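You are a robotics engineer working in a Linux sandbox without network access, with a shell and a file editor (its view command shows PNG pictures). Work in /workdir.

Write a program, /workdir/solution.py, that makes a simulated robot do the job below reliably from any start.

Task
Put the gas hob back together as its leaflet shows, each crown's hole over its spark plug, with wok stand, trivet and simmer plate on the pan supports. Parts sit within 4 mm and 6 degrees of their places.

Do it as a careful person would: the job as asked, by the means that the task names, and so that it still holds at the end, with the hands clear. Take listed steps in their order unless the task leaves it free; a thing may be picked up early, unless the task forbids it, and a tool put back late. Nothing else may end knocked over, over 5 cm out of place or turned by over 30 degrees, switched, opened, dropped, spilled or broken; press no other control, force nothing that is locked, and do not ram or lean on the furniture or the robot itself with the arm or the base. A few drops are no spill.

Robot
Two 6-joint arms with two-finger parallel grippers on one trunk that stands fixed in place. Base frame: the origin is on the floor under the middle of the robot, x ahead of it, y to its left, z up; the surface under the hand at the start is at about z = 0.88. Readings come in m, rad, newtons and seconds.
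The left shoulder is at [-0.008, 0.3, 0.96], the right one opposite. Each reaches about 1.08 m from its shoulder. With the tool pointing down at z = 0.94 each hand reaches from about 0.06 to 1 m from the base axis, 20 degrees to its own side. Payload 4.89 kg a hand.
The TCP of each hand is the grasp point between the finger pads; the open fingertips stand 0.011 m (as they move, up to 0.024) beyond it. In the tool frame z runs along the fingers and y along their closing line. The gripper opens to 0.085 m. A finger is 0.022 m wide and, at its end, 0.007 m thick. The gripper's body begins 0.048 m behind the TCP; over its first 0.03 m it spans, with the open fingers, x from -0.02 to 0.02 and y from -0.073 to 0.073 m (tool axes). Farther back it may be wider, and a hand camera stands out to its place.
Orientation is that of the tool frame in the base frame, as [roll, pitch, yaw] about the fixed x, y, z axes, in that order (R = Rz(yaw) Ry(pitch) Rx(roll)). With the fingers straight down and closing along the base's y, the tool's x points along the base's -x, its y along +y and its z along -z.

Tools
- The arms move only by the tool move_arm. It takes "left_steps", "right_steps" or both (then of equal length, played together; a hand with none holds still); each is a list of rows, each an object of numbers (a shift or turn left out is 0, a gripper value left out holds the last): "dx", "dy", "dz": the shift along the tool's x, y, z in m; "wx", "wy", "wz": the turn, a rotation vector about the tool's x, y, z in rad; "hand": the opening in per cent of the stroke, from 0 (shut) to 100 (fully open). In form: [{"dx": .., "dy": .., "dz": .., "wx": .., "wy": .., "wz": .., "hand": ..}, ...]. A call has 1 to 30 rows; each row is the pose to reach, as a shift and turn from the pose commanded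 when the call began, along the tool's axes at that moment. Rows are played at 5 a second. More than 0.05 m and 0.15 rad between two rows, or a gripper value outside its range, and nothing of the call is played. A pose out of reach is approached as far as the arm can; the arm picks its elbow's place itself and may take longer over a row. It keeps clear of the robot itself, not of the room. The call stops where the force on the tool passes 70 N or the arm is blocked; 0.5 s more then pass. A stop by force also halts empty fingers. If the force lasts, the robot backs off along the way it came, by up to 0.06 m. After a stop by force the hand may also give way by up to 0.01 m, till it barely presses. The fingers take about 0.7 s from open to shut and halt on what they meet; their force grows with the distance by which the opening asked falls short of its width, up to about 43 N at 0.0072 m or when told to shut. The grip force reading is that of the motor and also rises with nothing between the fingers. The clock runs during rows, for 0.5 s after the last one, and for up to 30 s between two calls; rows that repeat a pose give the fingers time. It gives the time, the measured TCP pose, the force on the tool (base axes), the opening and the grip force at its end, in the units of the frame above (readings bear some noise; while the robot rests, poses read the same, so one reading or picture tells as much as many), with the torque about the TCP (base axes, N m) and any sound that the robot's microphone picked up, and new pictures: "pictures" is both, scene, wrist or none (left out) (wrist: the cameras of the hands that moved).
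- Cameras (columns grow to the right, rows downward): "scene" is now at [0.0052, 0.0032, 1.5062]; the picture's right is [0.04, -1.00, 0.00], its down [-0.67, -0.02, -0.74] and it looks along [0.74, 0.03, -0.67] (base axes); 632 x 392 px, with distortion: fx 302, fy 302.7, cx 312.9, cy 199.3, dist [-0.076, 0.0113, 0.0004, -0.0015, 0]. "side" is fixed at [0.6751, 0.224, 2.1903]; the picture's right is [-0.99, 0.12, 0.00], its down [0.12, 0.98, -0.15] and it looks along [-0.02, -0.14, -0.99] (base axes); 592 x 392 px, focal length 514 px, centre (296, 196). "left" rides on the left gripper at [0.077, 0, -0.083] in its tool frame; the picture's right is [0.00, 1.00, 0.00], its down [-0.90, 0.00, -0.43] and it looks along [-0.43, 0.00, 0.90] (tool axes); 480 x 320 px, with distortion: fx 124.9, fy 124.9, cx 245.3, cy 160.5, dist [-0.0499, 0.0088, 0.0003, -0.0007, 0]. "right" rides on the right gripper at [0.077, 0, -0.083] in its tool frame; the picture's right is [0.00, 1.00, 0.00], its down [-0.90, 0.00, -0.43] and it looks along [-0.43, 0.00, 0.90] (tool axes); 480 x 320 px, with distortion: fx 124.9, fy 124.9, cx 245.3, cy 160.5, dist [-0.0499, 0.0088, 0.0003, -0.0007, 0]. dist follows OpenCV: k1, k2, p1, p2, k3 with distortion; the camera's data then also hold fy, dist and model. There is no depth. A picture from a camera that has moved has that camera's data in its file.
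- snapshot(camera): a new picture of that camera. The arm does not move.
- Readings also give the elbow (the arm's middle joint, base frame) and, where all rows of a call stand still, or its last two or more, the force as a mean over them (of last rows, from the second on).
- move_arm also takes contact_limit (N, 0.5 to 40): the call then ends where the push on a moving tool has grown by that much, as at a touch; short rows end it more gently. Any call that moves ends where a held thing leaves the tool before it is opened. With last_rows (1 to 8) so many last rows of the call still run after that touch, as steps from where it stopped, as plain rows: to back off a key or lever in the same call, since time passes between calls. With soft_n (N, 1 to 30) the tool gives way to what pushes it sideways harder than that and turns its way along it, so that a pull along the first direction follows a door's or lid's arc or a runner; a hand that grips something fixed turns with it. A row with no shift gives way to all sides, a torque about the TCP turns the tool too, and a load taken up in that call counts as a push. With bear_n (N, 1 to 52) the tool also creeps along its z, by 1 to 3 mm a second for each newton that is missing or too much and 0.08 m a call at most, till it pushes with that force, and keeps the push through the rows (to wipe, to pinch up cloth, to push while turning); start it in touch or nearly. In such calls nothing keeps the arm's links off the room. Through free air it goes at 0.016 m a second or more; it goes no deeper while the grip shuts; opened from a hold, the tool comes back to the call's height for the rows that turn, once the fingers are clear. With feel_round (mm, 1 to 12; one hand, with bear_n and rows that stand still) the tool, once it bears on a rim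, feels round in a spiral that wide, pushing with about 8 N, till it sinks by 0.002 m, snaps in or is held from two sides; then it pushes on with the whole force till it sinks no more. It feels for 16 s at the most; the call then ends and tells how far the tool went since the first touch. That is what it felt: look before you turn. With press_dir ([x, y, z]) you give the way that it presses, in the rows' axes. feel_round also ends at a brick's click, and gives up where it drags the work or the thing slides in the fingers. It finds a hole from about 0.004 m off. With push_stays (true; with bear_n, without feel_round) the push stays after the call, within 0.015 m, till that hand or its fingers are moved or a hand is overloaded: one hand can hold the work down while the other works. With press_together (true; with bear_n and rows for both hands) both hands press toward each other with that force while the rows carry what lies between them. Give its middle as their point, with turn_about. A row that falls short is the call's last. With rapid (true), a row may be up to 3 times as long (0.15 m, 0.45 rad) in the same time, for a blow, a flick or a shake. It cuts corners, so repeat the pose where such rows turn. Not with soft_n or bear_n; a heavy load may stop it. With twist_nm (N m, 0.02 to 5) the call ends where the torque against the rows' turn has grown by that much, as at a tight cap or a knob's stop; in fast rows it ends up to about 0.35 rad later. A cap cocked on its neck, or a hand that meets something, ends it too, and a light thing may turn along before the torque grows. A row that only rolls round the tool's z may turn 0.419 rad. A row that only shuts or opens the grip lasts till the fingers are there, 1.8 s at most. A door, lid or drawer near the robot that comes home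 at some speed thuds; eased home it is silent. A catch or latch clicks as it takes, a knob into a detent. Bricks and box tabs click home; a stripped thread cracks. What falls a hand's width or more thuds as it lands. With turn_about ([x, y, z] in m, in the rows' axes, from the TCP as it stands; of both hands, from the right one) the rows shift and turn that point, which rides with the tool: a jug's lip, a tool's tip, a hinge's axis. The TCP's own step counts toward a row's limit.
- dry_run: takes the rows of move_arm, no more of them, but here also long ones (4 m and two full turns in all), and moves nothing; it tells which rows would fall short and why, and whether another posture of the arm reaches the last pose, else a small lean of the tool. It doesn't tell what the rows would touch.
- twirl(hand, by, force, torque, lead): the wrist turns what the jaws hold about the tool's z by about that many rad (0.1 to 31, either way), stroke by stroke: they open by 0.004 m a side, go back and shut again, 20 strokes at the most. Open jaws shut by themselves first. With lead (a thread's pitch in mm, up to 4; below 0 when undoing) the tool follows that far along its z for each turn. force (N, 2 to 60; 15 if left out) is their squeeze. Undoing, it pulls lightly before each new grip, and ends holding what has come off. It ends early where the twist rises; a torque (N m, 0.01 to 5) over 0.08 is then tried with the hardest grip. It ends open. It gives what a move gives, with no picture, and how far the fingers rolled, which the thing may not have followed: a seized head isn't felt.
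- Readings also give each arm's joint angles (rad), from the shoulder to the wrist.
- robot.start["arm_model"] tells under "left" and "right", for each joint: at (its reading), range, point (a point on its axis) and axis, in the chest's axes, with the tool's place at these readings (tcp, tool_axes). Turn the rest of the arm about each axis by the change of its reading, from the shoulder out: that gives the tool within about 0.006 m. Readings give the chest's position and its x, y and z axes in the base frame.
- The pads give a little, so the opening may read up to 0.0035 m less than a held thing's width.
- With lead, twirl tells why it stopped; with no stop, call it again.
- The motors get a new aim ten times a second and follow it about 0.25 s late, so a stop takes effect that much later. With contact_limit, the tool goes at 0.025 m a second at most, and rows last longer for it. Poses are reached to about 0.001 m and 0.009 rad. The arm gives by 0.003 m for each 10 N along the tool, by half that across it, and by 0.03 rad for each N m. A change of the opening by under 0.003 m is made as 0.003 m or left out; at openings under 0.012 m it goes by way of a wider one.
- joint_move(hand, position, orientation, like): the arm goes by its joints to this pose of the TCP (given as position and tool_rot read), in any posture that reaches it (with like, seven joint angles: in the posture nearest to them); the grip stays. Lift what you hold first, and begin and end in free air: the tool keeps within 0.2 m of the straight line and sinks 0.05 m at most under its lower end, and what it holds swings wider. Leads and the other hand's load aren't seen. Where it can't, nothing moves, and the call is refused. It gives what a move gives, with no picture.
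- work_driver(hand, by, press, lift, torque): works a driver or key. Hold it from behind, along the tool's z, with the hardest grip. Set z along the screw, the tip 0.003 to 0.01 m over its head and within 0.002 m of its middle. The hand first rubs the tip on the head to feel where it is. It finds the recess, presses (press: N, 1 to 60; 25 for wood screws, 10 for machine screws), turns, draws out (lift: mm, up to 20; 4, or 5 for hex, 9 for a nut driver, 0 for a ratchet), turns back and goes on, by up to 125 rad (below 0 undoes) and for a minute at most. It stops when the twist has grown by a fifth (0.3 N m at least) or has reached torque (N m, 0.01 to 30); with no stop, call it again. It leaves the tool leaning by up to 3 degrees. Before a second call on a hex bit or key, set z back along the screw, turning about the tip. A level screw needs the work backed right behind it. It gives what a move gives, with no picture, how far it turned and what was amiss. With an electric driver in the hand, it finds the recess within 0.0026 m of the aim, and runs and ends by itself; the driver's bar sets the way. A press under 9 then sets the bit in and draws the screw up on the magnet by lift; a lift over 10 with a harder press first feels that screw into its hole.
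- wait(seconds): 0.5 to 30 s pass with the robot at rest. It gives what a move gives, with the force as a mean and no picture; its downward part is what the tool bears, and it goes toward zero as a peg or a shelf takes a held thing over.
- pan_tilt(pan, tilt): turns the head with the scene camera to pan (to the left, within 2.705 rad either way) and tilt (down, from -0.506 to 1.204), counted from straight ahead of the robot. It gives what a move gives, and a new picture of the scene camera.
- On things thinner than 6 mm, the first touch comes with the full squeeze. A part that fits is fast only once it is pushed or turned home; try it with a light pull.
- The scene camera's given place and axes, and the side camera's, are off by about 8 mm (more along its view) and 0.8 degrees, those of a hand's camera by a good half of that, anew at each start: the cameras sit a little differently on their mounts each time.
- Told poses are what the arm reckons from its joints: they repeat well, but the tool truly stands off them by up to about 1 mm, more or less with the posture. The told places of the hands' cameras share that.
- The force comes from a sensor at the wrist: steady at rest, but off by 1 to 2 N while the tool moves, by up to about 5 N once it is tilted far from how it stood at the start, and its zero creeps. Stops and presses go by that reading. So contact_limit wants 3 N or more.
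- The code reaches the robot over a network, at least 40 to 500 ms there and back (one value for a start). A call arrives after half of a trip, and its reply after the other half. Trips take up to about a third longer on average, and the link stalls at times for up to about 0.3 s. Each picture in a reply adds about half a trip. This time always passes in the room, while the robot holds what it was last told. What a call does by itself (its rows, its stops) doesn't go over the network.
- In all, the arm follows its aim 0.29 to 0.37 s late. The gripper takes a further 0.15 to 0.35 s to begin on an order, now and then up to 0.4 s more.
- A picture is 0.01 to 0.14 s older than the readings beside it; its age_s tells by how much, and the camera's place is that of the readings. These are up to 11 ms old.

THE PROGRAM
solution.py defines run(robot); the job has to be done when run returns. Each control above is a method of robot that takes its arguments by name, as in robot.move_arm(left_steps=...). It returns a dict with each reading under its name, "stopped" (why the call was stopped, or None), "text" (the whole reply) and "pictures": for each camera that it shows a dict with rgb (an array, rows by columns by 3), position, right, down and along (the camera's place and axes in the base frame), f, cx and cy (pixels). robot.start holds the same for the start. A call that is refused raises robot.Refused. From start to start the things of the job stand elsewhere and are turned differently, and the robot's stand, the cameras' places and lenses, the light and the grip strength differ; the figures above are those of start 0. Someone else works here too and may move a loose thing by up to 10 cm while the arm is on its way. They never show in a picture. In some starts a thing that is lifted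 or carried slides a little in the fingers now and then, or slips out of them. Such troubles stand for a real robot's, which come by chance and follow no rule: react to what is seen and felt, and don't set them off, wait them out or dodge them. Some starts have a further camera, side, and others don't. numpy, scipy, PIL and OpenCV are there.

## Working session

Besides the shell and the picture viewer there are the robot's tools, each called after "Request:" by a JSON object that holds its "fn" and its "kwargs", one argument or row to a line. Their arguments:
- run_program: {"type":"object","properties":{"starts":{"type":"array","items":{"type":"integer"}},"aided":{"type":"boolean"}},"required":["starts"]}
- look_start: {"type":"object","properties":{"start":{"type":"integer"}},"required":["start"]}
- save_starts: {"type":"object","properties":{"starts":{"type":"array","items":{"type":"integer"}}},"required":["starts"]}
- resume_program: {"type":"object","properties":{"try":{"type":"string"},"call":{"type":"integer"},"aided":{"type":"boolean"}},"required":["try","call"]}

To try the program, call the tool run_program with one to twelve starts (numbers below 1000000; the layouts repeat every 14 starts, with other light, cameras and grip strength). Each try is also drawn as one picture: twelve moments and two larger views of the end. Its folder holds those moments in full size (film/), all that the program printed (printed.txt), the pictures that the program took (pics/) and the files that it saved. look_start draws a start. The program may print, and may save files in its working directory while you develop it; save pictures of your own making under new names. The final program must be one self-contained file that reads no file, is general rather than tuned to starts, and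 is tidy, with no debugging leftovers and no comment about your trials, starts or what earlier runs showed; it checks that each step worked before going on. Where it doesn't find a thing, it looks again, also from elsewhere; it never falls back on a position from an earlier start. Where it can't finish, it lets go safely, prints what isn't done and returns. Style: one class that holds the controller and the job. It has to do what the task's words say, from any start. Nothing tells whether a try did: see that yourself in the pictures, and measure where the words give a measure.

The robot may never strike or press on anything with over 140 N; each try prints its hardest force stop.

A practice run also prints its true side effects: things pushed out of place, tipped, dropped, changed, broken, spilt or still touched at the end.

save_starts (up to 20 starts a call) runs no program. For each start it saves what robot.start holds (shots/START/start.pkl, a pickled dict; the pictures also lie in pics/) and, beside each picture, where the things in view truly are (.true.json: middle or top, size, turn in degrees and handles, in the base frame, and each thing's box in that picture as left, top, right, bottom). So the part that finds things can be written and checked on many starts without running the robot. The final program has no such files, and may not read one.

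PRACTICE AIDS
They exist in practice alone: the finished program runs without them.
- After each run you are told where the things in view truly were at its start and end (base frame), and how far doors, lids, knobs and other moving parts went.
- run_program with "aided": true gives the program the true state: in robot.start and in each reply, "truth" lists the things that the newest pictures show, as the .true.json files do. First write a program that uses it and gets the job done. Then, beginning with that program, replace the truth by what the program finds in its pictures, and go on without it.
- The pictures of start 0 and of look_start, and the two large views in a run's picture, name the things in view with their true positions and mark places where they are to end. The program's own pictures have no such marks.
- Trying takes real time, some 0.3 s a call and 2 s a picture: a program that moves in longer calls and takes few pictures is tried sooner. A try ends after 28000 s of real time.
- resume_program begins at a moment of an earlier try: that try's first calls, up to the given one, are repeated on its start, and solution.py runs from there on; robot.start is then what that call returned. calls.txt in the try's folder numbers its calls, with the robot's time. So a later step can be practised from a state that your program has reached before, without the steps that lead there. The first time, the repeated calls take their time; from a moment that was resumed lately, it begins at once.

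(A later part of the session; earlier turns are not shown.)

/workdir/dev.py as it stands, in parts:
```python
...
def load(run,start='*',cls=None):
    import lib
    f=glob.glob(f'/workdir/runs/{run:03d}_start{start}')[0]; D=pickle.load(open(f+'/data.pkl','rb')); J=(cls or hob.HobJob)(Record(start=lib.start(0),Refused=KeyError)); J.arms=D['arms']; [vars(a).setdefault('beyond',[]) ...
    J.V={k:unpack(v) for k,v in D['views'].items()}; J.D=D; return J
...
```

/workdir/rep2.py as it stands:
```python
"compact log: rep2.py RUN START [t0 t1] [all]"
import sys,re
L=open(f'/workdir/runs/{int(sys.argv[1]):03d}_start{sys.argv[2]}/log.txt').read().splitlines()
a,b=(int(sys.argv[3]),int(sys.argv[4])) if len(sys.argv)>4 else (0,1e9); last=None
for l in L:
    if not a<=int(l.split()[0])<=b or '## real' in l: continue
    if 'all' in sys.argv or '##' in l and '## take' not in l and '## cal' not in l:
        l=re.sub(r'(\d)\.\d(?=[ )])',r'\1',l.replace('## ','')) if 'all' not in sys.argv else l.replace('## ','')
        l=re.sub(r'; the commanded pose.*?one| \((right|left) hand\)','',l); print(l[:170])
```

```bash
cd /workdir && for d in runs/04[2-6]_start*; do grep -B1 "FEEL" $d/log.txt | grep -v "^--" | sed "s#^#${d:5:12} #" | sed -E 's/ w[0-9.]+ F/ F/; s/FEEL.*/FEEL/' | cut -c1-125; done | head -90
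```

```text
042_start42 807 r put/touch (125.6 151.0 43.0) dz13.6 F(0 -0 1) - TOUCH
042_start42 810 r put (125.7 151.0 37.3) dz-5.7 F(1 0 1) - FEEL
042_start57 394 r put/touch (125.8 150.5 42.1) dz12.8 F(-0 -0 -1) (125.5 151.0 25.0) y-28 t1 TOUCH
042_start57 411 r put (125.5 148.5 36.5) dz-5.6 F(3 14 7) (125.5 149.0 20.0) y-27 t1 FEEL
042_start64 175 r put/touch (-76.7 -162.9 47.4) dz17.8 F(-1 -0 1) (-77.5 -163.0 27.0) y-16 t1 TOUCH
042_start64 179 r put (-77.3 -161.4 37.9) dz-9.5 F(0 -0 1) (-77.5 -162.0 17.0) y-16 t0 FEEL
042_start64 812 r put/touch (-25.8 164.5 57.9) dz9.9 F(1 1 -1) (-74.5 164.0 38.0) y-102 t0 TOUCH
042_start64 823 r put (-26.6 162.1 55.3) dz-2.6 F(2 1 1) (-75.5 161.0 36.0) y-101 t0 FEEL
042_start64 927 r put/touch (-75.2 163.9 55.9) dz9.3 F(1 1 2) (-75.5 165.0 37.0) y-74 t2 TOUCH
042_start64 936 r put (-74.1 164.3 54.4) dz-1.5 F(1 1 1) (-74.5 165.0 35.0) y-75 t0 FEEL
042_start65 159 r put/touch (125.9 150.9 42.5) dz13.3 F(-0 -0 1) (126.4 152.1 26.0) y-28 t0 TOUCH
042_start65 162 r put (125.4 150.1 36.6) dz-5.9 F(0 -1 1) (125.7 151.4 20.0) y-28 t0 FEEL
042_start65 386 r put/touch (125.4 -158.4 41.8) dz13.4 F(1 -0 1) (125.7 -161.1 26.0) y-22 t1 TOUCH
042_start65 390 r put (123.4 -158.1 36.4) dz-5.4 F(0 -0 0) (122.8 -161.1 20.0) y-22 t0 FEEL
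042_start65 832 r put/touch (-74.9 163.1 56.5) dz9.3 F(0 0 1) (-73.7 164.2 37.0) y68 t0 TOUCH
042_start65 841 r put (-76.8 165.0 54.3) dz-2.2 F(1 -0 1) (-76.6 165.6 35.0) y67 t0 FEEL
043_start100 194 r put/touch (-75.3 -158.8 48.5) dz17.7 F(0 1 -1) (-76.5 -163.0 27.0) y-16 t1 TOUCH
043_start100 212 r put (-76.5 -157.3 39.1) dz-9.4 F(5 1 3) (-77.5 -162.0 17.0) y-17 t1 FEEL
043_start100 556 r put/touch (-32.7 188.7 58.4) dz9.7 F(-1 1 -1) (-75.5 164.0 38.0) y-90 t0 TOUCH
043_start100 567 r put (-31.6 189.9 56.3) dz-2.1 F(-2 -1 0) (-74.5 165.0 36.0) y-90 t0 FEEL
043_start100 616 l put/touch (-75.1 163.7 56.5) dz9.5 F(-1 0 1) (-75.5 164.0 37.0) y7 t0 TOUCH
043_start100 625 l put (-76.5 162.0 54.2) dz-2.3 F(0 -1 0) (-76.5 163.0 35.0) y7 t0 FEEL
043_start101 416 r put/touch (126.0 150.8 45.4) dz16.3 F(-1 1 2) (124.5 147.0 26.0) y-28 t1 TOUCH
043_start101 424 r put (128.1 152.9 39.1) dz-6.3 F(1 1 1) (126.5 149.0 20.0) y-28 t0 FEEL
043_start102 343 r put/touch (126.4 150.6 43.6) dz15.0 F(-0 0 -0) (125.5 149.0 26.0) y-28 t1 TOUCH
043_start102 348 r put (126.6 151.3 37.7) dz-5.9 F(-0 1 0) (125.5 149.0 20.0) y-28 t0 FEEL
043_start102 534 r put/touch (-24.8 162.6 57.7) dz9.3 F(-1 1 -2) (-73.5 163.0 38.0) y-93 t1 TOUCH
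043_start102 551 r put (-26.8 159.1 56.1) dz-1.6 F(-2 -0 4) (-75.5 162.0 36.0) y-96 t1 FEEL
043_start102 632 l put/touch (-74.8 163.1 56.2) dz9.7 F(1 0 1) (-75.5 163.0 37.0) y148 t0 TOUCH
043_start102 649 l put (-76.1 164.4 53.8) dz-2.4 F(4 0 6) (-76.5 164.0 35.0) y149 t0 FEEL
043_start103 319 r put/touch (126.6 150.5 45.9) dz16.8 F(-1 0 0) (125.5 147.0 26.0) y-28 t0 TOUCH
043_start103 327 r put (128.1 152.9 39.9) dz-6.0 F(0 -0 0) (126.5 149.0 20.0) y-27 t0 FEEL
043_start103 542 r put/touch (-33.0 189.5 58.8) dz9.8 F(0 -0 -2) (-75.5 164.0 38.0) y-89 t0 TOUCH
043_start103 560 r put (-32.7 189.4 56.3) dz-2.5 F(-7 3 4) (-73.5 162.0 36.0) y-86 t0 FEEL
043_start103 601 r put/touch (-75.1 163.1 56.8) dz9.6 F(-0 0 1) (-75.5 161.0 37.0) y-89 t0 TOUCH
043_start103 618 r put (-75.6 166.3 54.6) dz-2.2 F(-1 -3 7) (-75.5 164.0 35.0) y-90 t0 FEEL
043_start103 2063 r put/touch (61.4 -101.6 83.7) dz13.6 F(0 -0 -2) (115.5 -153.0 61.0) y-89 t1 TOUCH
043_start103 2069 r put (60.5 -103.2 73.3) dz-10.4 F(-0 -1 -0) (116.5 -156.0 62.0) y-89 t9 FEEL
043_start103 2169 r put/touch (60.8 -101.1 83.9) dz13.7 F(1 -1 -1) (115.5 -153.0 61.0) y-89 t0 TOUCH
043_start103 2178 r put (61.0 -103.0 73.3) dz-10.6 F(0 0 -1) (118.5 -155.0 62.0) y-89 t10 FEEL
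043_start103 2266 r put/touch (60.9 -101.2 83.7) dz13.5 F(0 -1 -1) (115.5 -153.0 61.0) y-89 t0 TOUCH
043_start103 2274 r put (62.1 -103.3 75.3) dz-8.4 F(1 0 -1) (118.5 -156.0 61.0) y-89 t7 FEEL
043_start103 2361 r put/touch (61.2 -101.9 83.8) dz14.0 F(1 -0 -1) (115.5 -154.0 61.0) y-89 t0 TOUCH
043_start103 2367 r put (59.3 -103.0 73.5) dz-10.3 F(0 -0 -1) (115.5 -157.0 62.0) y-89 t9 FEEL
043_start103 2537 r put/touch (61.9 -101.2 83.2) dz13.9 F(-0 -1 -0) (115.5 -153.0 61.0) y-89 t0 TOUCH
043_start103 2543 r put (59.3 -102.4 74.4) dz-8.8 F(1 -1 -1) (115.5 -155.0 61.0) y-88 t8 FEEL
043_start103 2913 r put/touch (60.5 -101.9 81.2) dz11.5 F(0 -0 -1) (114.5 -154.0 55.0) y-89 t1 TOUCH
043_start103 2930 r put (63.3 -101.5 77.1) dz-4.1 F(2 -1 4) (115.5 -156.0 56.0) y-91 t1 FEEL
043_start104 525 r put/touch (125.6 -158.5 42.3) dz2.8 F(0 -0 1) (125.5 -161.0 26.0) y-22 t0 TOUCH
043_start104 530 r put (123.7 -158.3 36.8) dz-5.5 F(0 -0 2) (123.5 -161.0 20.0) y-21 t0 FEEL
043_start105 596 r put/touch (-24.6 163.7 57.9) dz9.4 F(1 -0 -1) (-73.5 163.0 38.0) y-92 t1 TOUCH
043_start105 613 r put (-27.1 161.2 56.2) dz-1.7 F(0 3 7) (-75.5 161.0 36.0) y-92 t0 FEEL
043_start105 654 r put/touch (-74.9 163.7 56.4) dz9.2 F(1 0 2) (-74.5 164.0 37.0) y-92 t1 TOUCH
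043_start105 664 r put (-74.9 165.7 54.7) dz-1.7 F(0 0 2) (-74.5 165.0 35.0) y-94 t0 FEEL
043_start106 161 r put/touch (-77.0 -162.6 48.1) dz18.6 F(1 0 2) (-76.5 -166.0 27.0) y-15 t4 TOUCH
043_start106 165 r put (-77.6 -160.1 38.1) dz-10.0 F(1 0 1) (-76.5 -163.0 17.0) y-15 t1 FEEL
043_start106 306 r put/touch (126.2 -164.6 42.5) dz1.9 F(0 -0 1) (124.5 -162.0 26.0) y-20 t0 TOUCH
043_start106 316 r put (126.4 -164.6 37.4) dz-5.1 F(-1 -0 1) (124.5 -162.0 20.0) y-20 t0 FEEL
043_start109 403 r put/touch (-25.4 162.0 58.2) dz9.4 F(-0 0 -2) (-74.5 164.0 38.0) y-101 t1 TOUCH
043_start109 411 r put (-26.0 161.3 56.3) dz-1.9 F(-1 0 2) (-74.5 161.0 36.0) y-98 t0 FEEL
043_start109 464 l put/touch (-74.4 163.6 56.6) dz9.6 F(0 1 0) (-74.5 163.0 37.0) y-41 t1 TOUCH
043_start109 472 l put (-73.0 164.9 54.6) dz-2.0 F(-0 0 1) (-73.5 165.0 35.0) y-41 t0 FEEL
043_start109 513 l put/touch (126.7 149.8 48.1) dz9.3 F(1 1 0) (126.5 151.0 30.0) y-91 t1 TOUCH
043_start109 530 l put (125.9 149.7 47.6) dz-0.5 F(2 1 4) (125.5 151.0 30.0) y-94 t0 FEEL
043_start112 211 r put/touch (125.6 -166.1 41.7) dz13.8 F(0 -0 0) (125.5 -161.0 26.0) y-21 t1 TOUCH
043_start112 215 r put (124.3 -165.7 36.2) dz-5.5 F(1 -0 -0) (123.5 -161.0 20.0) y-21 t0 FEEL
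043_start112 373 r put/touch (126.1 150.2 46.2) dz16.8 F(-0 0 1) (124.5 145.0 26.0) y-29 t1 TOUCH
043_start112 385 r put (128.1 154.1 39.8) dz-6.4 F(-0 0 1) (126.5 150.0 20.0) y-29 t0 FEEL
043_start112 474 r put/touch (-75.8 163.7 56.3) dz9.5 F(0 0 1) (-75.5 163.0 37.0) y-90 t0 TOUCH
043_start112 483 r put (-76.5 166.0 54.5) dz-1.8 F(1 0 1) (-76.5 165.0 35.0) y-90 t0 FEEL
044_start114 480 r put/touch (125.0 -166.3 42.1) dz2.2 F(0 0 1) (124.5 -162.0 26.0) y-23 t1 TOUCH
044_start114 485 r put (123.4 -165.2 36.8) dz-5.3 F(0 0 2) (123.5 -161.0 20.0) y-23 t1 FEEL
044_start115 188 r put/touch (-76.6 -162.1 46.7) dz16.8 F(-0 -0 1) (-77.5 -167.0 27.0) y-15 t1 TOUCH
044_start115 196 r put (-75.0 -158.6 36.9) dz-9.8 F(-1 0 1) (-75.5 -163.0 17.0) y-15 t0 FEEL
044_start116 314 r put/touch (125.5 150.8 42.8) dz13.3 F(0 -0 1) (125.5 152.0 26.0) y-28 t1 TOUCH
044_start116 319 r put (126.7 149.9 37.0) dz-5.8 F(-1 1 1) (126.5 151.0 20.0) y-28 t0 FEEL
044_start116 852 l put/touch (-74.7 163.4 56.7) dz9.4 F(1 0 2) (-75.5 164.0 37.0) y149 t0 TOUCH
044_start116 861 l put (-72.3 162.5 55.3) dz-1.4 F(0 1 2) (-73.5 163.0 35.0) y150 t2 FEEL
044_start118 202 r put/touch (-76.4 -162.7 47.0) dz17.8 F(0 -0 2) (-77.5 -168.0 27.0) y-15 t3 TOUCH
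044_start118 213 r put (-75.2 -157.7 37.0) dz-10.0 F(-0 -0 1) (-75.5 -163.0 17.0) y-15 t0 FEEL
044_start119 364 r put/touch (125.8 -157.6 41.6) dz13.9 F(-0 -0 1) (125.5 -161.0 26.0) y-21 t1 TOUCH
044_start119 376 r put (127.5 -155.8 36.3) dz-5.3 F(-2 0 1) (124.5 -163.0 20.0) y-20 t0 FEEL
044_start119 452 r put/touch (-75.1 163.2 56.3) dz9.5 F(-1 -0 1) (-74.5 163.0 37.0) y-92 t0 TOUCH
044_start119 462 r put (-75.8 161.8 54.4) dz-1.9 F(-0 -0 1) (-75.5 161.0 35.0) y-94 t0 FEEL
044_start121 460 r put/touch (-26.0 164.3 58.2) dz9.5 F(0 0 1) (-74.4 164.9 38.0) y-90 t0 TOUCH
044_start121 478 r put (-28.0 161.7 56.5) dz-1.7 F(3 0 5) (-76.6 165.6 36.0) y-94 t0 FEEL
044_start121 519 r put/touch (-75.1 163.5 56.3) dz9.5 F(0 -0 1) (-75.2 164.2 37.0) y70 t0 TOUCH
044_start121 537 r put (-74.9 162.8 54.5) dz-1.8 F(1 0 5) (-74.4 163.4 35.0) y69 t0 FEEL
044_start122 331 r put/touch (125.4 150.5 42.9) dz13.8 F(0 -0 1) (125.5 151.0 26.0) y-28 t0 TOUCH
044_start122 335 r put (126.4 151.0 37.0) dz-5.9 F(0 -0 0) (126.5 151.0 20.0) y-28 t0 FEEL
```

```bash
cd /workdir && for s in 126 127 128 129 130 132 134 135 136 137 139; do echo "== $s crown: $(grep 'check large crown' runs/046_start$s/log.txt | head -1 | sed 's/.*| //')"; grep -E "## nudge|lay/rise" runs/046_start$s/log.txt | sed -E 's/^[0-9]+ (r lay.*F\([^)]*\)|## nudge)//; s/ y-?[0-9]+ t/ t/; s/\| //' | tr '\n' ';'; echo; done
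```

```text
== 126 crown: (124.5 -161.0 20.0) y-22 t0
 (122.5 -147.0 31.0) t2 ; 0.64 (122.5 -163.0 30.0) t0; 0.38 (125.5 -163.0 30.0) t0; 0.54 (125.5 -161.0 30.0) t0; 0.12 (120.5 -161.0 30.0) t0;
== 127 crown: (123.5 -162.0 20.0) y-21 t0
 (124.5 -145.0 31.0) t3 ; 0.93 (125.5 -163.0 30.0) t0; 0.40 (125.5 -163.0 30.0) t0; 0.79 (125.5 -162.0 30.0) t0; 0.52 (122.5 -162.0 30.0) t0;
== 128 crown: (123.5 -163.0 20.0) y-20 t0
 (125.5 -146.0 31.0) t3 ; 0.62 (125.5 -163.0 30.0) t0; 0.38 (125.5 -163.0 30.0) t0; 0.86 (125.5 -162.0 30.0) t0; 0.56 (121.5 -162.0 30.0) t0;
== 129 crown: (123.5 -163.0 20.0) y-20 t0
 (125.5 -145.0 31.0) t3 ; 0.36 (125.5 -164.0 30.0) t0; 0.29 (125.5 -164.0 30.0) t0; 0.71 (125.5 -161.0 30.0) t0; 0.66 (120.5 -161.0 30.0) t0;
== 130 crown: (123.5 -162.0 20.0) y-20 t0
 (121.5 -145.0 31.0) t3 ; 0.15 (122.5 -163.0 30.0) t0; 0.47 (124.5 -163.0 30.0) t0; 0.41 (124.5 -162.0 30.0) t0; 0.34 (120.5 -162.0 30.0) t0;
== 132 crown: (124.5 -162.0 20.0) y-23 t0
 (121.5 -145.0 31.0) t3 ; 1.01 (121.5 -162.0 30.0) t0; 0.83 (125.5 -162.0 30.0) t0; 0.37 (125.5 -160.0 30.0) t0; 0.43 (121.5 -160.0 30.0) t0;
== 134 crown: (123.5 -162.0 20.0) y-20 t0
 (122.5 -145.0 31.0) t3 ; 0.41 (123.5 -163.0 30.0) t0; 0.06 (125.5 -163.0 30.0) t0; 0.29 (125.5 -161.0 30.0) t0; 0.30 (122.5 -161.0 30.0) t0;
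== 135 crown: (124.3 -162.5 20.0) y-21 t0
 (125.7 -145.6 31.0) t3 ; 0.06 (125.0 -161.8 30.0) t0; 0.69 (125.0 -161.8 30.0) t0; 0.10 (125.7 -159.7 30.0) t0; 0.10 (122.8 -159.7 30.0) t0;
== 136 crown: (122.5 -163.0 20.0) y-19 t0
 (120.5 -144.0 31.0) t3 ; 0.36 (120.5 -163.0 30.0) t0; 0.37 (124.5 -163.0 30.0) t0; 0.36 (124.5 -162.0 30.0) t0; 0.70 (121.5 -162.0 30.0) t0;
== 137 crown: (123.5 -163.0 20.0) y-19 t0
 (126.5 -154.0 31.0) t2 ; 0.41 (126.5 -163.0 30.0) t0; 0.99 (126.5 -163.0 30.0) t0; 0.63 (126.5 -162.0 30.0) t0; 0.62 (120.5 -162.0 30.0) t0;
== 139 crown: (124.5 -163.0 20.0) y-21 t0
 (121.5 -145.0 31.0) t3 ; 0.38 (122.5 -162.0 30.0) t0; 0.69 (123.5 -162.0 30.0) t0; 0.44 (123.5 -160.0 30.0) t0; 0.83 (121.5 -160.0 30.0) t0;
```

```bash
cd /workdir && python rep2.py 46 139 1197 1300 all | cut -c1-150 | head -60
```

```text
1197 r align_support/rise (41.4 124.9 99.2) dz-0.8 w29.5 F(0 1 -0) (24.5 121.0 29.0) y-91 t0 
1197 CARRY wok stand (-345.5 637.6 0.0) | (-346.5 638.0 21.0) y-101 t0
1206 r measure/look_at/travel (-293.2 582.2 120.4) dz1.3 w85.3 F(0 0 -0) (-346.5 638.0 21.0) y-101 t0 
1210 r approach/travel (-369.4 569.9 84.7) dz0.1 w28.4 F(1 1 -0) (-346.5 638.0 21.0) y-101 t0 
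1210 take right cost 0.02 lean 0.00 seen (-346.9 638.3 0.0) 78.93 to (-73.4 169.1 46.0) 10.07 | (-346.5 638.0 21.0) y-101 t0
1211 r take (-370.7 570.6 69.5) dz-0.1 w28.4 F(0 0 -0) (-346.5 638.0 21.0) y-101 t0 
1214 r descend/<genexpr>/touch (-370.5 570.8 32.9) dz0.3 w28.4 F(0 0 0) (-346.5 638.0 21.0) y-101 t0 
1217 r take/grip (-370.5 570.7 33.0) dz0.4 w8.3 F(0 0 0) (-346.5 638.0 21.0) y-101 t0 
1219 r take (-370.6 571.4 45.2) dz0.2 w8.3 F(1 0 -6) (-347.5 640.0 31.0) y-100 t2 
1225 r put/travel (-161.0 344.8 70.4) dz0.5 w8.3 F(1 0 -6) (-144.5 415.0 56.0) y-95 t2 
1230 r put/travel (-86.0 97.4 99.6) dz0.6 w8.6 F(1 1 -6) (-74.5 168.0 76.0) y-90 t6 
1232 r put (-85.0 98.2 97.0) dz-0.0 w8.6 F(1 1 -5) (-74.5 169.0 74.0) y-90 t5 
1235 r put/touch (-84.2 98.5 83.7) dz12.7 w7.9 F(1 0 -3) (-73.5 170.0 67.0) y-90 t0 TOUCH
1241 r put (-85.8 100.4 83.8) dz0.1 w7.9 F(2 -1 -4) (-74.5 171.0 67.0) y-91 t0 FEEL time: 1241.1stopped in row 3: it sank and bears again, or is held 
1241 TROUBLE the wok stand does not go down | (-74.5 171.0 67.0) y-91 t0
1243 r recover/rise (-86.3 100.3 103.4) dz-0.4 w8.3 F(0 0 -6) (-75.5 172.0 83.0) y-90 t3 
1249 r recover/put/travel (-191.8 377.1 55.6) dz0.5 w8.3 F(0 -0 -5) (-174.5 447.0 35.0) y-95 t3 
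1254 r recover/put/travel (-369.9 570.5 53.6) dz0.6 w8.3 F(0 0 -6) (-346.5 639.0 33.0) y-100 t4 
1256 r recover/put (-370.0 571.2 50.7) dz-0.3 w8.3 F(0 0 -6) (-346.5 639.0 29.0) y-100 t4 
1258 r recover/put/touch (-369.8 570.7 38.1) dz13.1 w7.9 F(0 0 -3) (-346.5 639.0 21.0) y-100 t0 TOUCH
1260 r put/let_go/grip (-370.0 570.9 37.2) dz-0.9 w27.7 F(0 1 -0) (-346.5 639.0 21.0) y-100 t0 
1263 r put/let_go/slip_off (-369.9 570.4 63.4) dz0.3 w27.7 F(0 0 -1) (-346.5 639.0 21.0) y-100 t0 
1264 r recover (-369.9 570.4 63.3) dz-0.1 w34.9 F(0 0 -0) (-346.5 639.0 21.0) y-100 t0 
1267 r recover/slip_off (-369.9 570.6 93.4) dz0.0 w34.9 F(0 0 -0) (-346.5 639.0 21.0) y-100 t0 
1267 CARRY simmer plate (5.0 405.0 0.0) | (-3.5 398.0 10.0) y5 t0
1274 r measure/look_at/travel (43.8 339.2 78.4) dz0.4 w85.3 F(0 1 -0) (-3.5 398.0 10.0) y5 t0 
1278 r approach/travel (-51.3 340.8 49.9) dz-0.1 w66.2 F(1 0 -0) (-3.5 398.0 10.0) y5 t0 
1278 take right cost 0.16 lean 0.00 seen (4.5 407.0 0.0) 230.07 to (123.6 -162.0 45.0) -94.07 | (-3.5 398.0 10.0) y5 t0
1280 r take (-51.0 339.8 35.1) dz0.1 w66.2 F(0 1 0) (-3.5 398.0 10.0) y5 t0 
1281 r descend/<genexpr>/touch (-51.2 341.0 33.0) dz0.2 w66.2 F(0 0 -0) (-3.5 398.0 10.0) y5 t0 
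1283 r take/grip (-51.2 341.0 33.1) dz0.3 w54.7 F(-0 0 1) (-3.5 399.0 10.0) y5 t0 
1285 r take (-51.5 340.4 44.9) dz-0.2 w54.7 F(0 1 -3) (-3.5 398.0 21.0) y5 t0 
1289 r put/travel/rise (-51.9 340.8 173.1) dz0.3 w54.7 F(-0 0 -2) (-4.5 399.0 149.0) y5 t0 
1294 r put/travel (14.8 116.9 135.9) dz-0.0 w54.7 F(-0 1 -2) (89.5 116.0 112.0) y-46 t0 
1298 r put/travel (63.0 -101.1 99.5) dz1.4 w36.4 F(-0 0 0) (126.5 -149.0 60.0) y-87 t1 stopped in row 17: the held thing left the tool
1298 TROUBLE the simmer plate is not in the fingers | (126.5 -149.0 60.0) y-87 t1
1300 r recover (63.1 -101.3 99.6) dz0.1 w43.9 F(0 1 -0) (126.5 -149.0 60.0) y-87 t1 
```

```bash
cd /workdir && ls -d runs/*_start{12,26,40,54,68,82,96,110,124,138} 2>/dev/null; for d in runs/046_start138 runs/044_start124 runs/043_start110 runs/046_start135; do echo == $d; grep "## real" $d/log.txt | head -6 | cut -c1-50; ls -l --time-style=full-iso $d/pics 2>/dev/null | awk '{print $7,$9}' | grep png | head -24 | cut -c1-8,19- | tr '\n' ' '; echo; done; head -30 runs/046_start138/calls.txt | cut -c1-110
```

```text
runs/033_start26
runs/034_start26
runs/038_start12
runs/042_start82
runs/043_start110
runs/044_start124
runs/046_start138
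== runs/046_start138
137 ## real 771.21 25.83 | (127.1 151.4 20.0) y-27
145 ## real 985.76 30.42 | (-181.2 540.3 10.0) y15
00:00:00 000_left.png 00:00:00 000_right.png 00:00:00 000_scene.png 00:00:00 000_side.png 00:00:00 009_right.png 00:00:00 011_right.png 00:00:00 012_right.png 00:00:00 014_right.png 00:00:00 015_right.png 00:00:00 016_right.png 00:00:00 018_right.png 00:00:00 020_right.png 00:00:00 022_right.png 00:00:00 023_right.png 00:00:00 025_right.png 00:00:00 028_right.png 00:00:00 031_right.png 00:00:00 035_right.png 00:00:00 039_right.png 00:00:00 047_right.png 00:00:00 053_right.png 
== runs/044_start124
143 ## real 739.01 21.38 | (127.1 151.4 20.0) y-27
191 ## real 1760.06 28.59 | (-75.9 -161.8 17.0) y-
233 ## real 2671.45 35.02 | (-74.4 163.4 24.0) y-8
266 ## real 3364.34 39.19 | (64.1 484.5 9.0) y207 
292 ## real 3941.77 44.29 | (64.1 484.5 9.0) y207 
350 ## real 5176.97 50.63 | (124.3 -159.7 20.0) y-
00:00:00 000_left.png 00:00:00 000_right.png 00:00:00 000_scene.png 00:00:00 000_side.png 00:00:00 011_right.png 00:00:00 012_right.png 00:00:00 014_right.png 00:00:00 015_right.png 00:00:00 017_right.png 00:00:00 018_right.png 00:00:00 020_right.png 00:00:00 023_right.png 00:00:00 024_right.png 00:00:00 026_right.png 00:00:00 027_right.png 00:00:00 031_right.png 00:00:00 035_right.png 00:00:00 040_right.png 00:00:00 045_right.png 00:00:00 053_right.png 00:00:00 060_right.png 00:00:00 061_right.png 00:00:00 064_right.png 00:00:00 072_right.png 
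== runs/043_start110
7 ## real 7.52 2.54 | 
00:00:00 000_left.png 00:00:00 000_right.png 00:00:00 000_scene.png 00:00:00 000_side.png 
== runs/046_start135
154 ## real 195.86 21.93 | (126.4 152.1 20.0) y-27
213 ## real 272.63 30.47 | (-75.2 -162.5 17.0) y-1
263 ## real 350.18 38.50 | (-75.2 164.2 24.0) y-88
334 ## real 448.34 45.97 | (124.3 -162.5 20.0) y-2
383 ## real 508.90 53.95 | (125.7 151.4 30.0) y-90
440 ## real 579.22 60.79 | (-75.9 -161.8 28.0) y-9
00:00:00 000_left.png 00:00:00 000_right.png 00:00:00 000_scene.png 00:00:00 000_side.png 00:00:00 010_right.png 00:00:00 012_right.png 00:00:00 013_right.png 00:00:00 015_right.png 00:00:00 016_right.png 00:00:00 018_right.png 00:00:00 019_right.png 00:00:00 022_right.png 00:00:00 024_right.png 00:00:00 025_right.png 00:00:00 027_right.png 00:00:00 031_right.png 00:00:00 035_right.png 00:00:00 040_right.png 00:00:00 046_right.png 00:00:00 054_right.png 00:00:00 061_right.png 00:00:00 062_right.png 00:00:00 065_right.png 00:00:00 073_right.png 
1 5.2 s move_arm
2 7.9 s move_arm
3 9.4 s move_arm
4 11.7 s move_arm
5 14.3 s move_arm
6 15.6 s move_arm
7 19.3 s move_arm
8 21.8 s move_arm
9 24.3 s move_arm
10 26.5 s move_arm
11 29.2 s move_arm
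12 31.7 s move_arm
13 34.2 s move_arm
14 36.5 s move_arm
15 39.4 s move_arm
16 42.3 s move_arm
17 46.8 s move_arm
18 51.4 s move_arm
19 57.3 s move_arm
20 62.1 s move_arm
21 68.0 s move_arm
22 72.8 s move_arm
23 89.0 s move_arm
24 93.7 s move_arm
25 95.3 s move_arm
26 104.4 s move_arm
27 109.1 s move_arm
28 110.3 s move_arm
29 112.0 s move_arm
30 114.0 s move_arm
```

```bash
cd /workdir && for d in runs/042_start82 runs/038_start12 runs/044_start124 runs/046_start138; do echo == $d; grep "## real" $d/log.txt | awk '{printf "%s:%d ", $1,$4}'; echo; done; cat runs/043_start110/printed.txt; python rep2.py 46 138 80 146 all | cut -c1-150; python rep2.py 42 82 0 400 | cut -c1-130
```

```text
== runs/042_start82
108:108 201:203 262:267 298:312 343:370 374:410 384:422 394:432 403:442 412:454 432:480 450:501 468:525 487:552 499:570 
== runs/038_start12
82:113 199:273 199:273 
== runs/044_start124
143:739 191:1760 233:2671 266:3364 292:3941 350:5176 393:6007 429:6696 465:7549 472:7735 531:9168 584:10372 633:11578 761:14433 835:16085 936:18451 1003:20038 1056:21329 1114:22571 1164:23678 1168:23775 1171:23848 1176:23946 1182:24072 
== runs/046_start138
137:771 145:985 
Giving up: no way leads the left arm there
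Not in place: wok ring, large cap, medium cap, small cap, wok cap, small crown, medium crown, large crown, wok crown, trivet, simmer plate, wok stand, left pan support, right pan support
89 r measure/look_at/travel (63.9 472.6 227.9) dz-1.2 w85.1 F(0 -0 0) (202.7 509.9 9.0) y-68 t0 
94 r measure/look_at/travel (136.2 546.8 134.4) dz-0.8 w85.1 F(-0 -0 0) (202.7 509.9 9.0) y-68 t0 
95 r measure/look_at/travel (137.2 547.1 52.5) dz0.5 w85.1 F(-0 0 0) (202.7 509.9 9.0) y-68 t0 
104 r approach/travel (178.9 527.9 62.4) dz-0.8 w74.5 F(-0 0 0) (202.7 509.9 9.0) y-68 t0 
109 r approach/travel (204.4 508.4 53.0) dz-0.6 w74.5 F(0 0 1) (202.7 509.9 9.0) y-68 t0 
109 take right cost 0.07 lean 0.00 seen (203.7 507.5 0.0) 291.57 to (125.8 150.5 11.0) 40.43 | (202.7 509.9 9.0) y-68 t0
110 r take (203.3 506.9 38.7) dz0.1 w74.5 F(-0 0 0) (202.7 509.9 9.0) y-68 t0 
112 r descend/<genexpr>/touch (203.8 508.4 25.2) dz-0.4 w74.5 F(-0 -0 0) (202.7 509.9 9.0) y-68 t0 
114 r take/grip (203.7 508.5 25.6) dz-0.0 w64.4 F(-0 -0 0) (202.7 509.9 9.0) y-68 t0 
116 r take (203.6 507.8 37.1) dz-0.5 w64.4 F(0 -0 -1) (202.7 509.9 21.0) y-68 t1 
121 r put/travel (36.6 329.2 43.7) dz0.5 w64.4 F(0 0 -1) (36.6 329.6 27.0) y-27 t0 
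126 r put/travel (126.1 150.9 56.6) dz0.0 w64.4 F(0 -0 -0) (127.1 152.8 40.0) y-27 t0 
127 r put (125.4 150.4 55.3) dz0.7 w64.4 F(0 0 -0) (126.4 152.1 39.0) y-27 t0 
130 r put/touch (126.3 150.3 36.7) dz8.1 w64.4 F(0 0 1) (127.1 151.4 20.0) y-27 t0 TOUCH
132 r put/let_go/grip (126.3 150.3 36.7) dz0.0 w74.5 F(0 -0 0) (127.1 151.4 20.0) y-27 t0 
134 r put/let_go/slip_off (125.8 150.4 61.6) dz-0.1 w74.5 F(0 0 -0) (127.1 151.4 20.0) y-27 t0 
137 r inspect/look_at/travel (125.4 73.3 63.3) dz0.3 w85.1 F(0 1 0) (127.1 151.4 20.0) y-27 t0 
137 check medium crown 0.37 (0.5 -0.5) 360.43 | (127.1 151.4 20.0) y-27 t0
137 CARRY small crown (-180.2 538.7 0.0) | (-181.2 540.3 10.0) y15 t0
145 r measure/look_at/travel (-125.7 484.7 65.2) dz-0.1 w85.1 F(0 -0 0) (-181.2 540.3 10.0) y15 t0 
40 CARRY left pan support  | (301 111 197) y-89 t104
48 leaning 0.62 (335 112 391) 14.18 | (301 111 197) y-89 t104
82 pinch (37 115 0) (0 -0 -1) | (37 115 32) y-90 t1
95 pinch (36 115 0) (-0 -0 -0) | (38 116 32) y-90 t1
108 CARRY right pan support  | (300 -176 198) y-86 t104
116 leaning 0.64 (333 -172 391) 14.00 | (300 -176 198) y-86 t104
150 pinch (35 -167 0) (0 -0 0) | (36 -173 27) y-90 t1
162 pinch (35 -169 0) (-0 -0 0) | (35 -168 27) y-91 t1
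185 pinch (24 -162 0) (-0 0 0) | (24 -161 27) y-90 t1
197 pinch (24 -162 0) (-0 -0 0) | (24 -161 27) y-90 t1
201 CARRY left pan support (24 126 0) | (26 126 29) y-91 t0
210 pinch (24 126 0) (-0 0 -0) | (26 126 29) y-91 t0
224 pinch (24 126 0) (-0 0 -0) | (26 126 29) y-91 t0
245 pinch (24 120 0) (0 -0 0) | (26 121 29) y-91 t0
258 pinch (24 120 0) (-0 -0 0) | (25 120 29) y-91 t0
262 CARRY wok stand (-334 646 0) | (-334 646 21) y-87 t0
293 TROUBLE TEST drop | (-165 441 32) y-92 t8
298 CARRY wok stand (-165 390 0) | (-165 441 32) y-92 t8
310 hunt 0.39 (-168 439 11) (-6 6 0) 88.50 from (-165 390 0) | (-165 441 32) y-92 t8
343 CARRY trivet (-259 416 0) | (-259 416 8) y-84 t0
370 TROUBLE TEST drop | (-214 16 19) y-55 t13
374 CARRY trivet (-205 -6 5) | (-214 16 19) y-55 t13
380 TROUBLE the right arm fell short | (-214 16 19) y-55 t13
384 CARRY trivet (-205 -6 5) | (-214 16 19) y-55 t13
390 TROUBLE the right arm fell short | (-214 16 19) y-55 t13
394 CARRY trivet (-205 -6 5) | (-214 16 19) y-55 t13
399 TROUBLE the right arm fell short | (-214 16 19) y-55 t13
```

```bash
cd /workdir && ls runs/046_start138/film runs/046_start138/pics | tr '\n' ' '; python rep2.py 44 124 85 146 all | cut -c1-150; python - <<'E'
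import json,glob
for f in glob.glob('/workdir/shots/12/**/*.true.json',recursive=True):
    print(f); 
    d=json.load(open(f))
    T=d if isinstance(d,list) else d.get('things',d)
    for t in T:
        print('  ',t.get('name'),t.get('centre'),t.get('size'))
    break
E
```

```text
runs/046_start138/film: 00_0s.png 01_12s.png 02_19s.png 03_32s.png 04_47s.png 05_57s.png 06_89s.png 07_95s.png 08_110s.png 09_130s.png 10_137s.png 11_145s.png  runs/046_start138/pics: 000_left.json 000_left.png 000_right.json 000_right.png 000_scene.json 000_scene.png 000_side.json 000_side.png 009_right.json 009_right.png 011_right.json 011_right.png 012_right.json 012_right.png 014_right.json 014_right.png 015_right.json 015_right.png 016_right.json 016_right.png 018_right.json 018_right.png 020_right.json 020_right.png 022_right.json 022_right.png 023_right.json 023_right.png 025_right.json 025_right.png 028_right.json 028_right.png 031_right.json 031_right.png 035_right.json 035_right.png 039_right.json 039_right.png 047_right.json 047_right.png 053_right.json 053_right.png 92 r measure/look_at/travel (62.7 474.0 227.8) dz-0.0 w84.7 F(0 1 -0) (202.7 509.9 9.0) y-68 t0 
97 r measure/look_at/travel (138.0 547.8 190.6) dz-0.6 w84.7 F(0 0 -0) (202.7 509.9 9.0) y-68 t0 
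99 r measure/look_at/travel (137.3 548.5 53.0) dz1.0 w84.7 F(1 0 -0) (202.7 509.9 9.0) y-68 t0 
104 r approach/travel/rise (137.0 548.2 65.6) dz-0.4 w84.7 F(1 0 -0) (202.7 509.9 9.0) y-68 t0 
108 r approach/travel (177.9 528.3 69.0) dz0.2 w73.8 F(0 -0 -0) (202.7 509.9 9.0) y-68 t0 
113 r approach/travel (202.9 509.3 53.3) dz-0.3 w73.8 F(1 -0 -1) (202.7 509.9 9.0) y-68 t0 
113 take right cost 0.07 lean 0.00 seen (202.8 508.4 0.0) 291.93 to (125.8 150.5 11.0) 40.07 | (202.7 509.9 9.0) y-68 t0
115 r take (202.5 508.3 38.9) dz0.3 w73.8 F(1 -0 -0) (202.7 509.9 9.0) y-68 t0 
117 r take/descend/touch (202.5 508.6 25.5) dz-0.1 w73.8 F(1 0 -0) (202.7 509.9 9.0) y-68 t0 
119 r take/grip (202.4 508.5 25.7) dz0.1 w64.4 F(1 0 0) (202.7 509.9 9.0) y-68 t0 
121 r take (202.4 508.2 37.9) dz0.2 w64.4 F(-0 -0 -1) (202.7 509.9 21.0) y-68 t0 
127 r put/travel (35.6 327.9 42.4) dz-0.9 w64.4 F(1 -0 -1) (35.9 328.9 26.0) y-28 t0 
131 r put/travel (125.3 150.8 56.1) dz-0.6 w64.4 F(1 1 -0) (126.4 152.1 39.0) y-28 t0 
133 r put (125.5 149.8 55.0) dz0.3 w64.4 F(1 0 -0) (126.4 150.7 38.0) y-27 t0 
136 r put/touch (126.2 150.6 36.8) dz8.1 w64.4 F(-0 -0 1) (127.1 151.4 20.0) y-27 t0 TOUCH
138 r put/grip (126.2 150.6 36.8) dz0.0 w74.5 F(0 -0 0) (127.1 151.4 20.0) y-27 t0 
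140 r put/slip_off (126.3 151.5 61.9) dz0.1 w74.5 F(1 0 -1) (127.1 151.4 20.0) y-27 t0 
143 r inspect/look_at/travel (125.4 72.9 63.3) dz0.3 w85.1 F(0 0 -0) (127.1 151.4 20.0) y-27 t0 
143 check medium crown 0.50 (0.8 0.0) 361.00 | (127.1 151.4 20.0) y-27 t0
143 CARRY small crown (-181.2 540.0 0.0) | (-181.2 540.3 10.0) y15 t0
/workdir/shots/12/pics/000_side.true.json
   medium burner crown [0.921, -0.469, 0.889] [0.065, 0.065, 0.018]
   medium burner cap [0.705, -0.51, 0.882] [0.074, 0.074, 0.005]
   wok burner crown [0.827, -0.195, 0.891] [0.124, 0.124, 0.022]
   wok centre cap [0.744, -0.087, 0.882] [0.046, 0.046, 0.005]
   wok burner ring [0.592, -0.348, 0.883] [0.13, 0.13, 0.006]
   large burner crown [0.805, -0.39, 0.889] [0.089, 0.089, 0.018]
   large burner cap [0.689, -0.425, 0.882] [0.099, 0.099, 0.005]
   small burner crown [0.671, -0.176, 0.89] [0.047, 0.047, 0.02]
   small burner cap [0.769, -0.488, 0.882] [0.054, 0.054, 0.005]
   left pan support [0.709, -0.821, 1.077] [0.277, 0.402, 0.046]
   right pan support [0.51, -1.019, 1.078] [0.277, 0.402, 0.046]
   wok stand [0.638, 0.007, 0.901] [0.153, 0.153, 0.042]
   brass trivet [0.528, -0.208, 0.888] [0.101, 0.101, 0.016]
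   simmer plate [0.511, -0.095, 0.89] [0.158, 0.158, 0.02]
   medium burner knob [0.278, -0.547, 0.896] None
   wok burner knob [0.236, -0.589, 0.896] None
```

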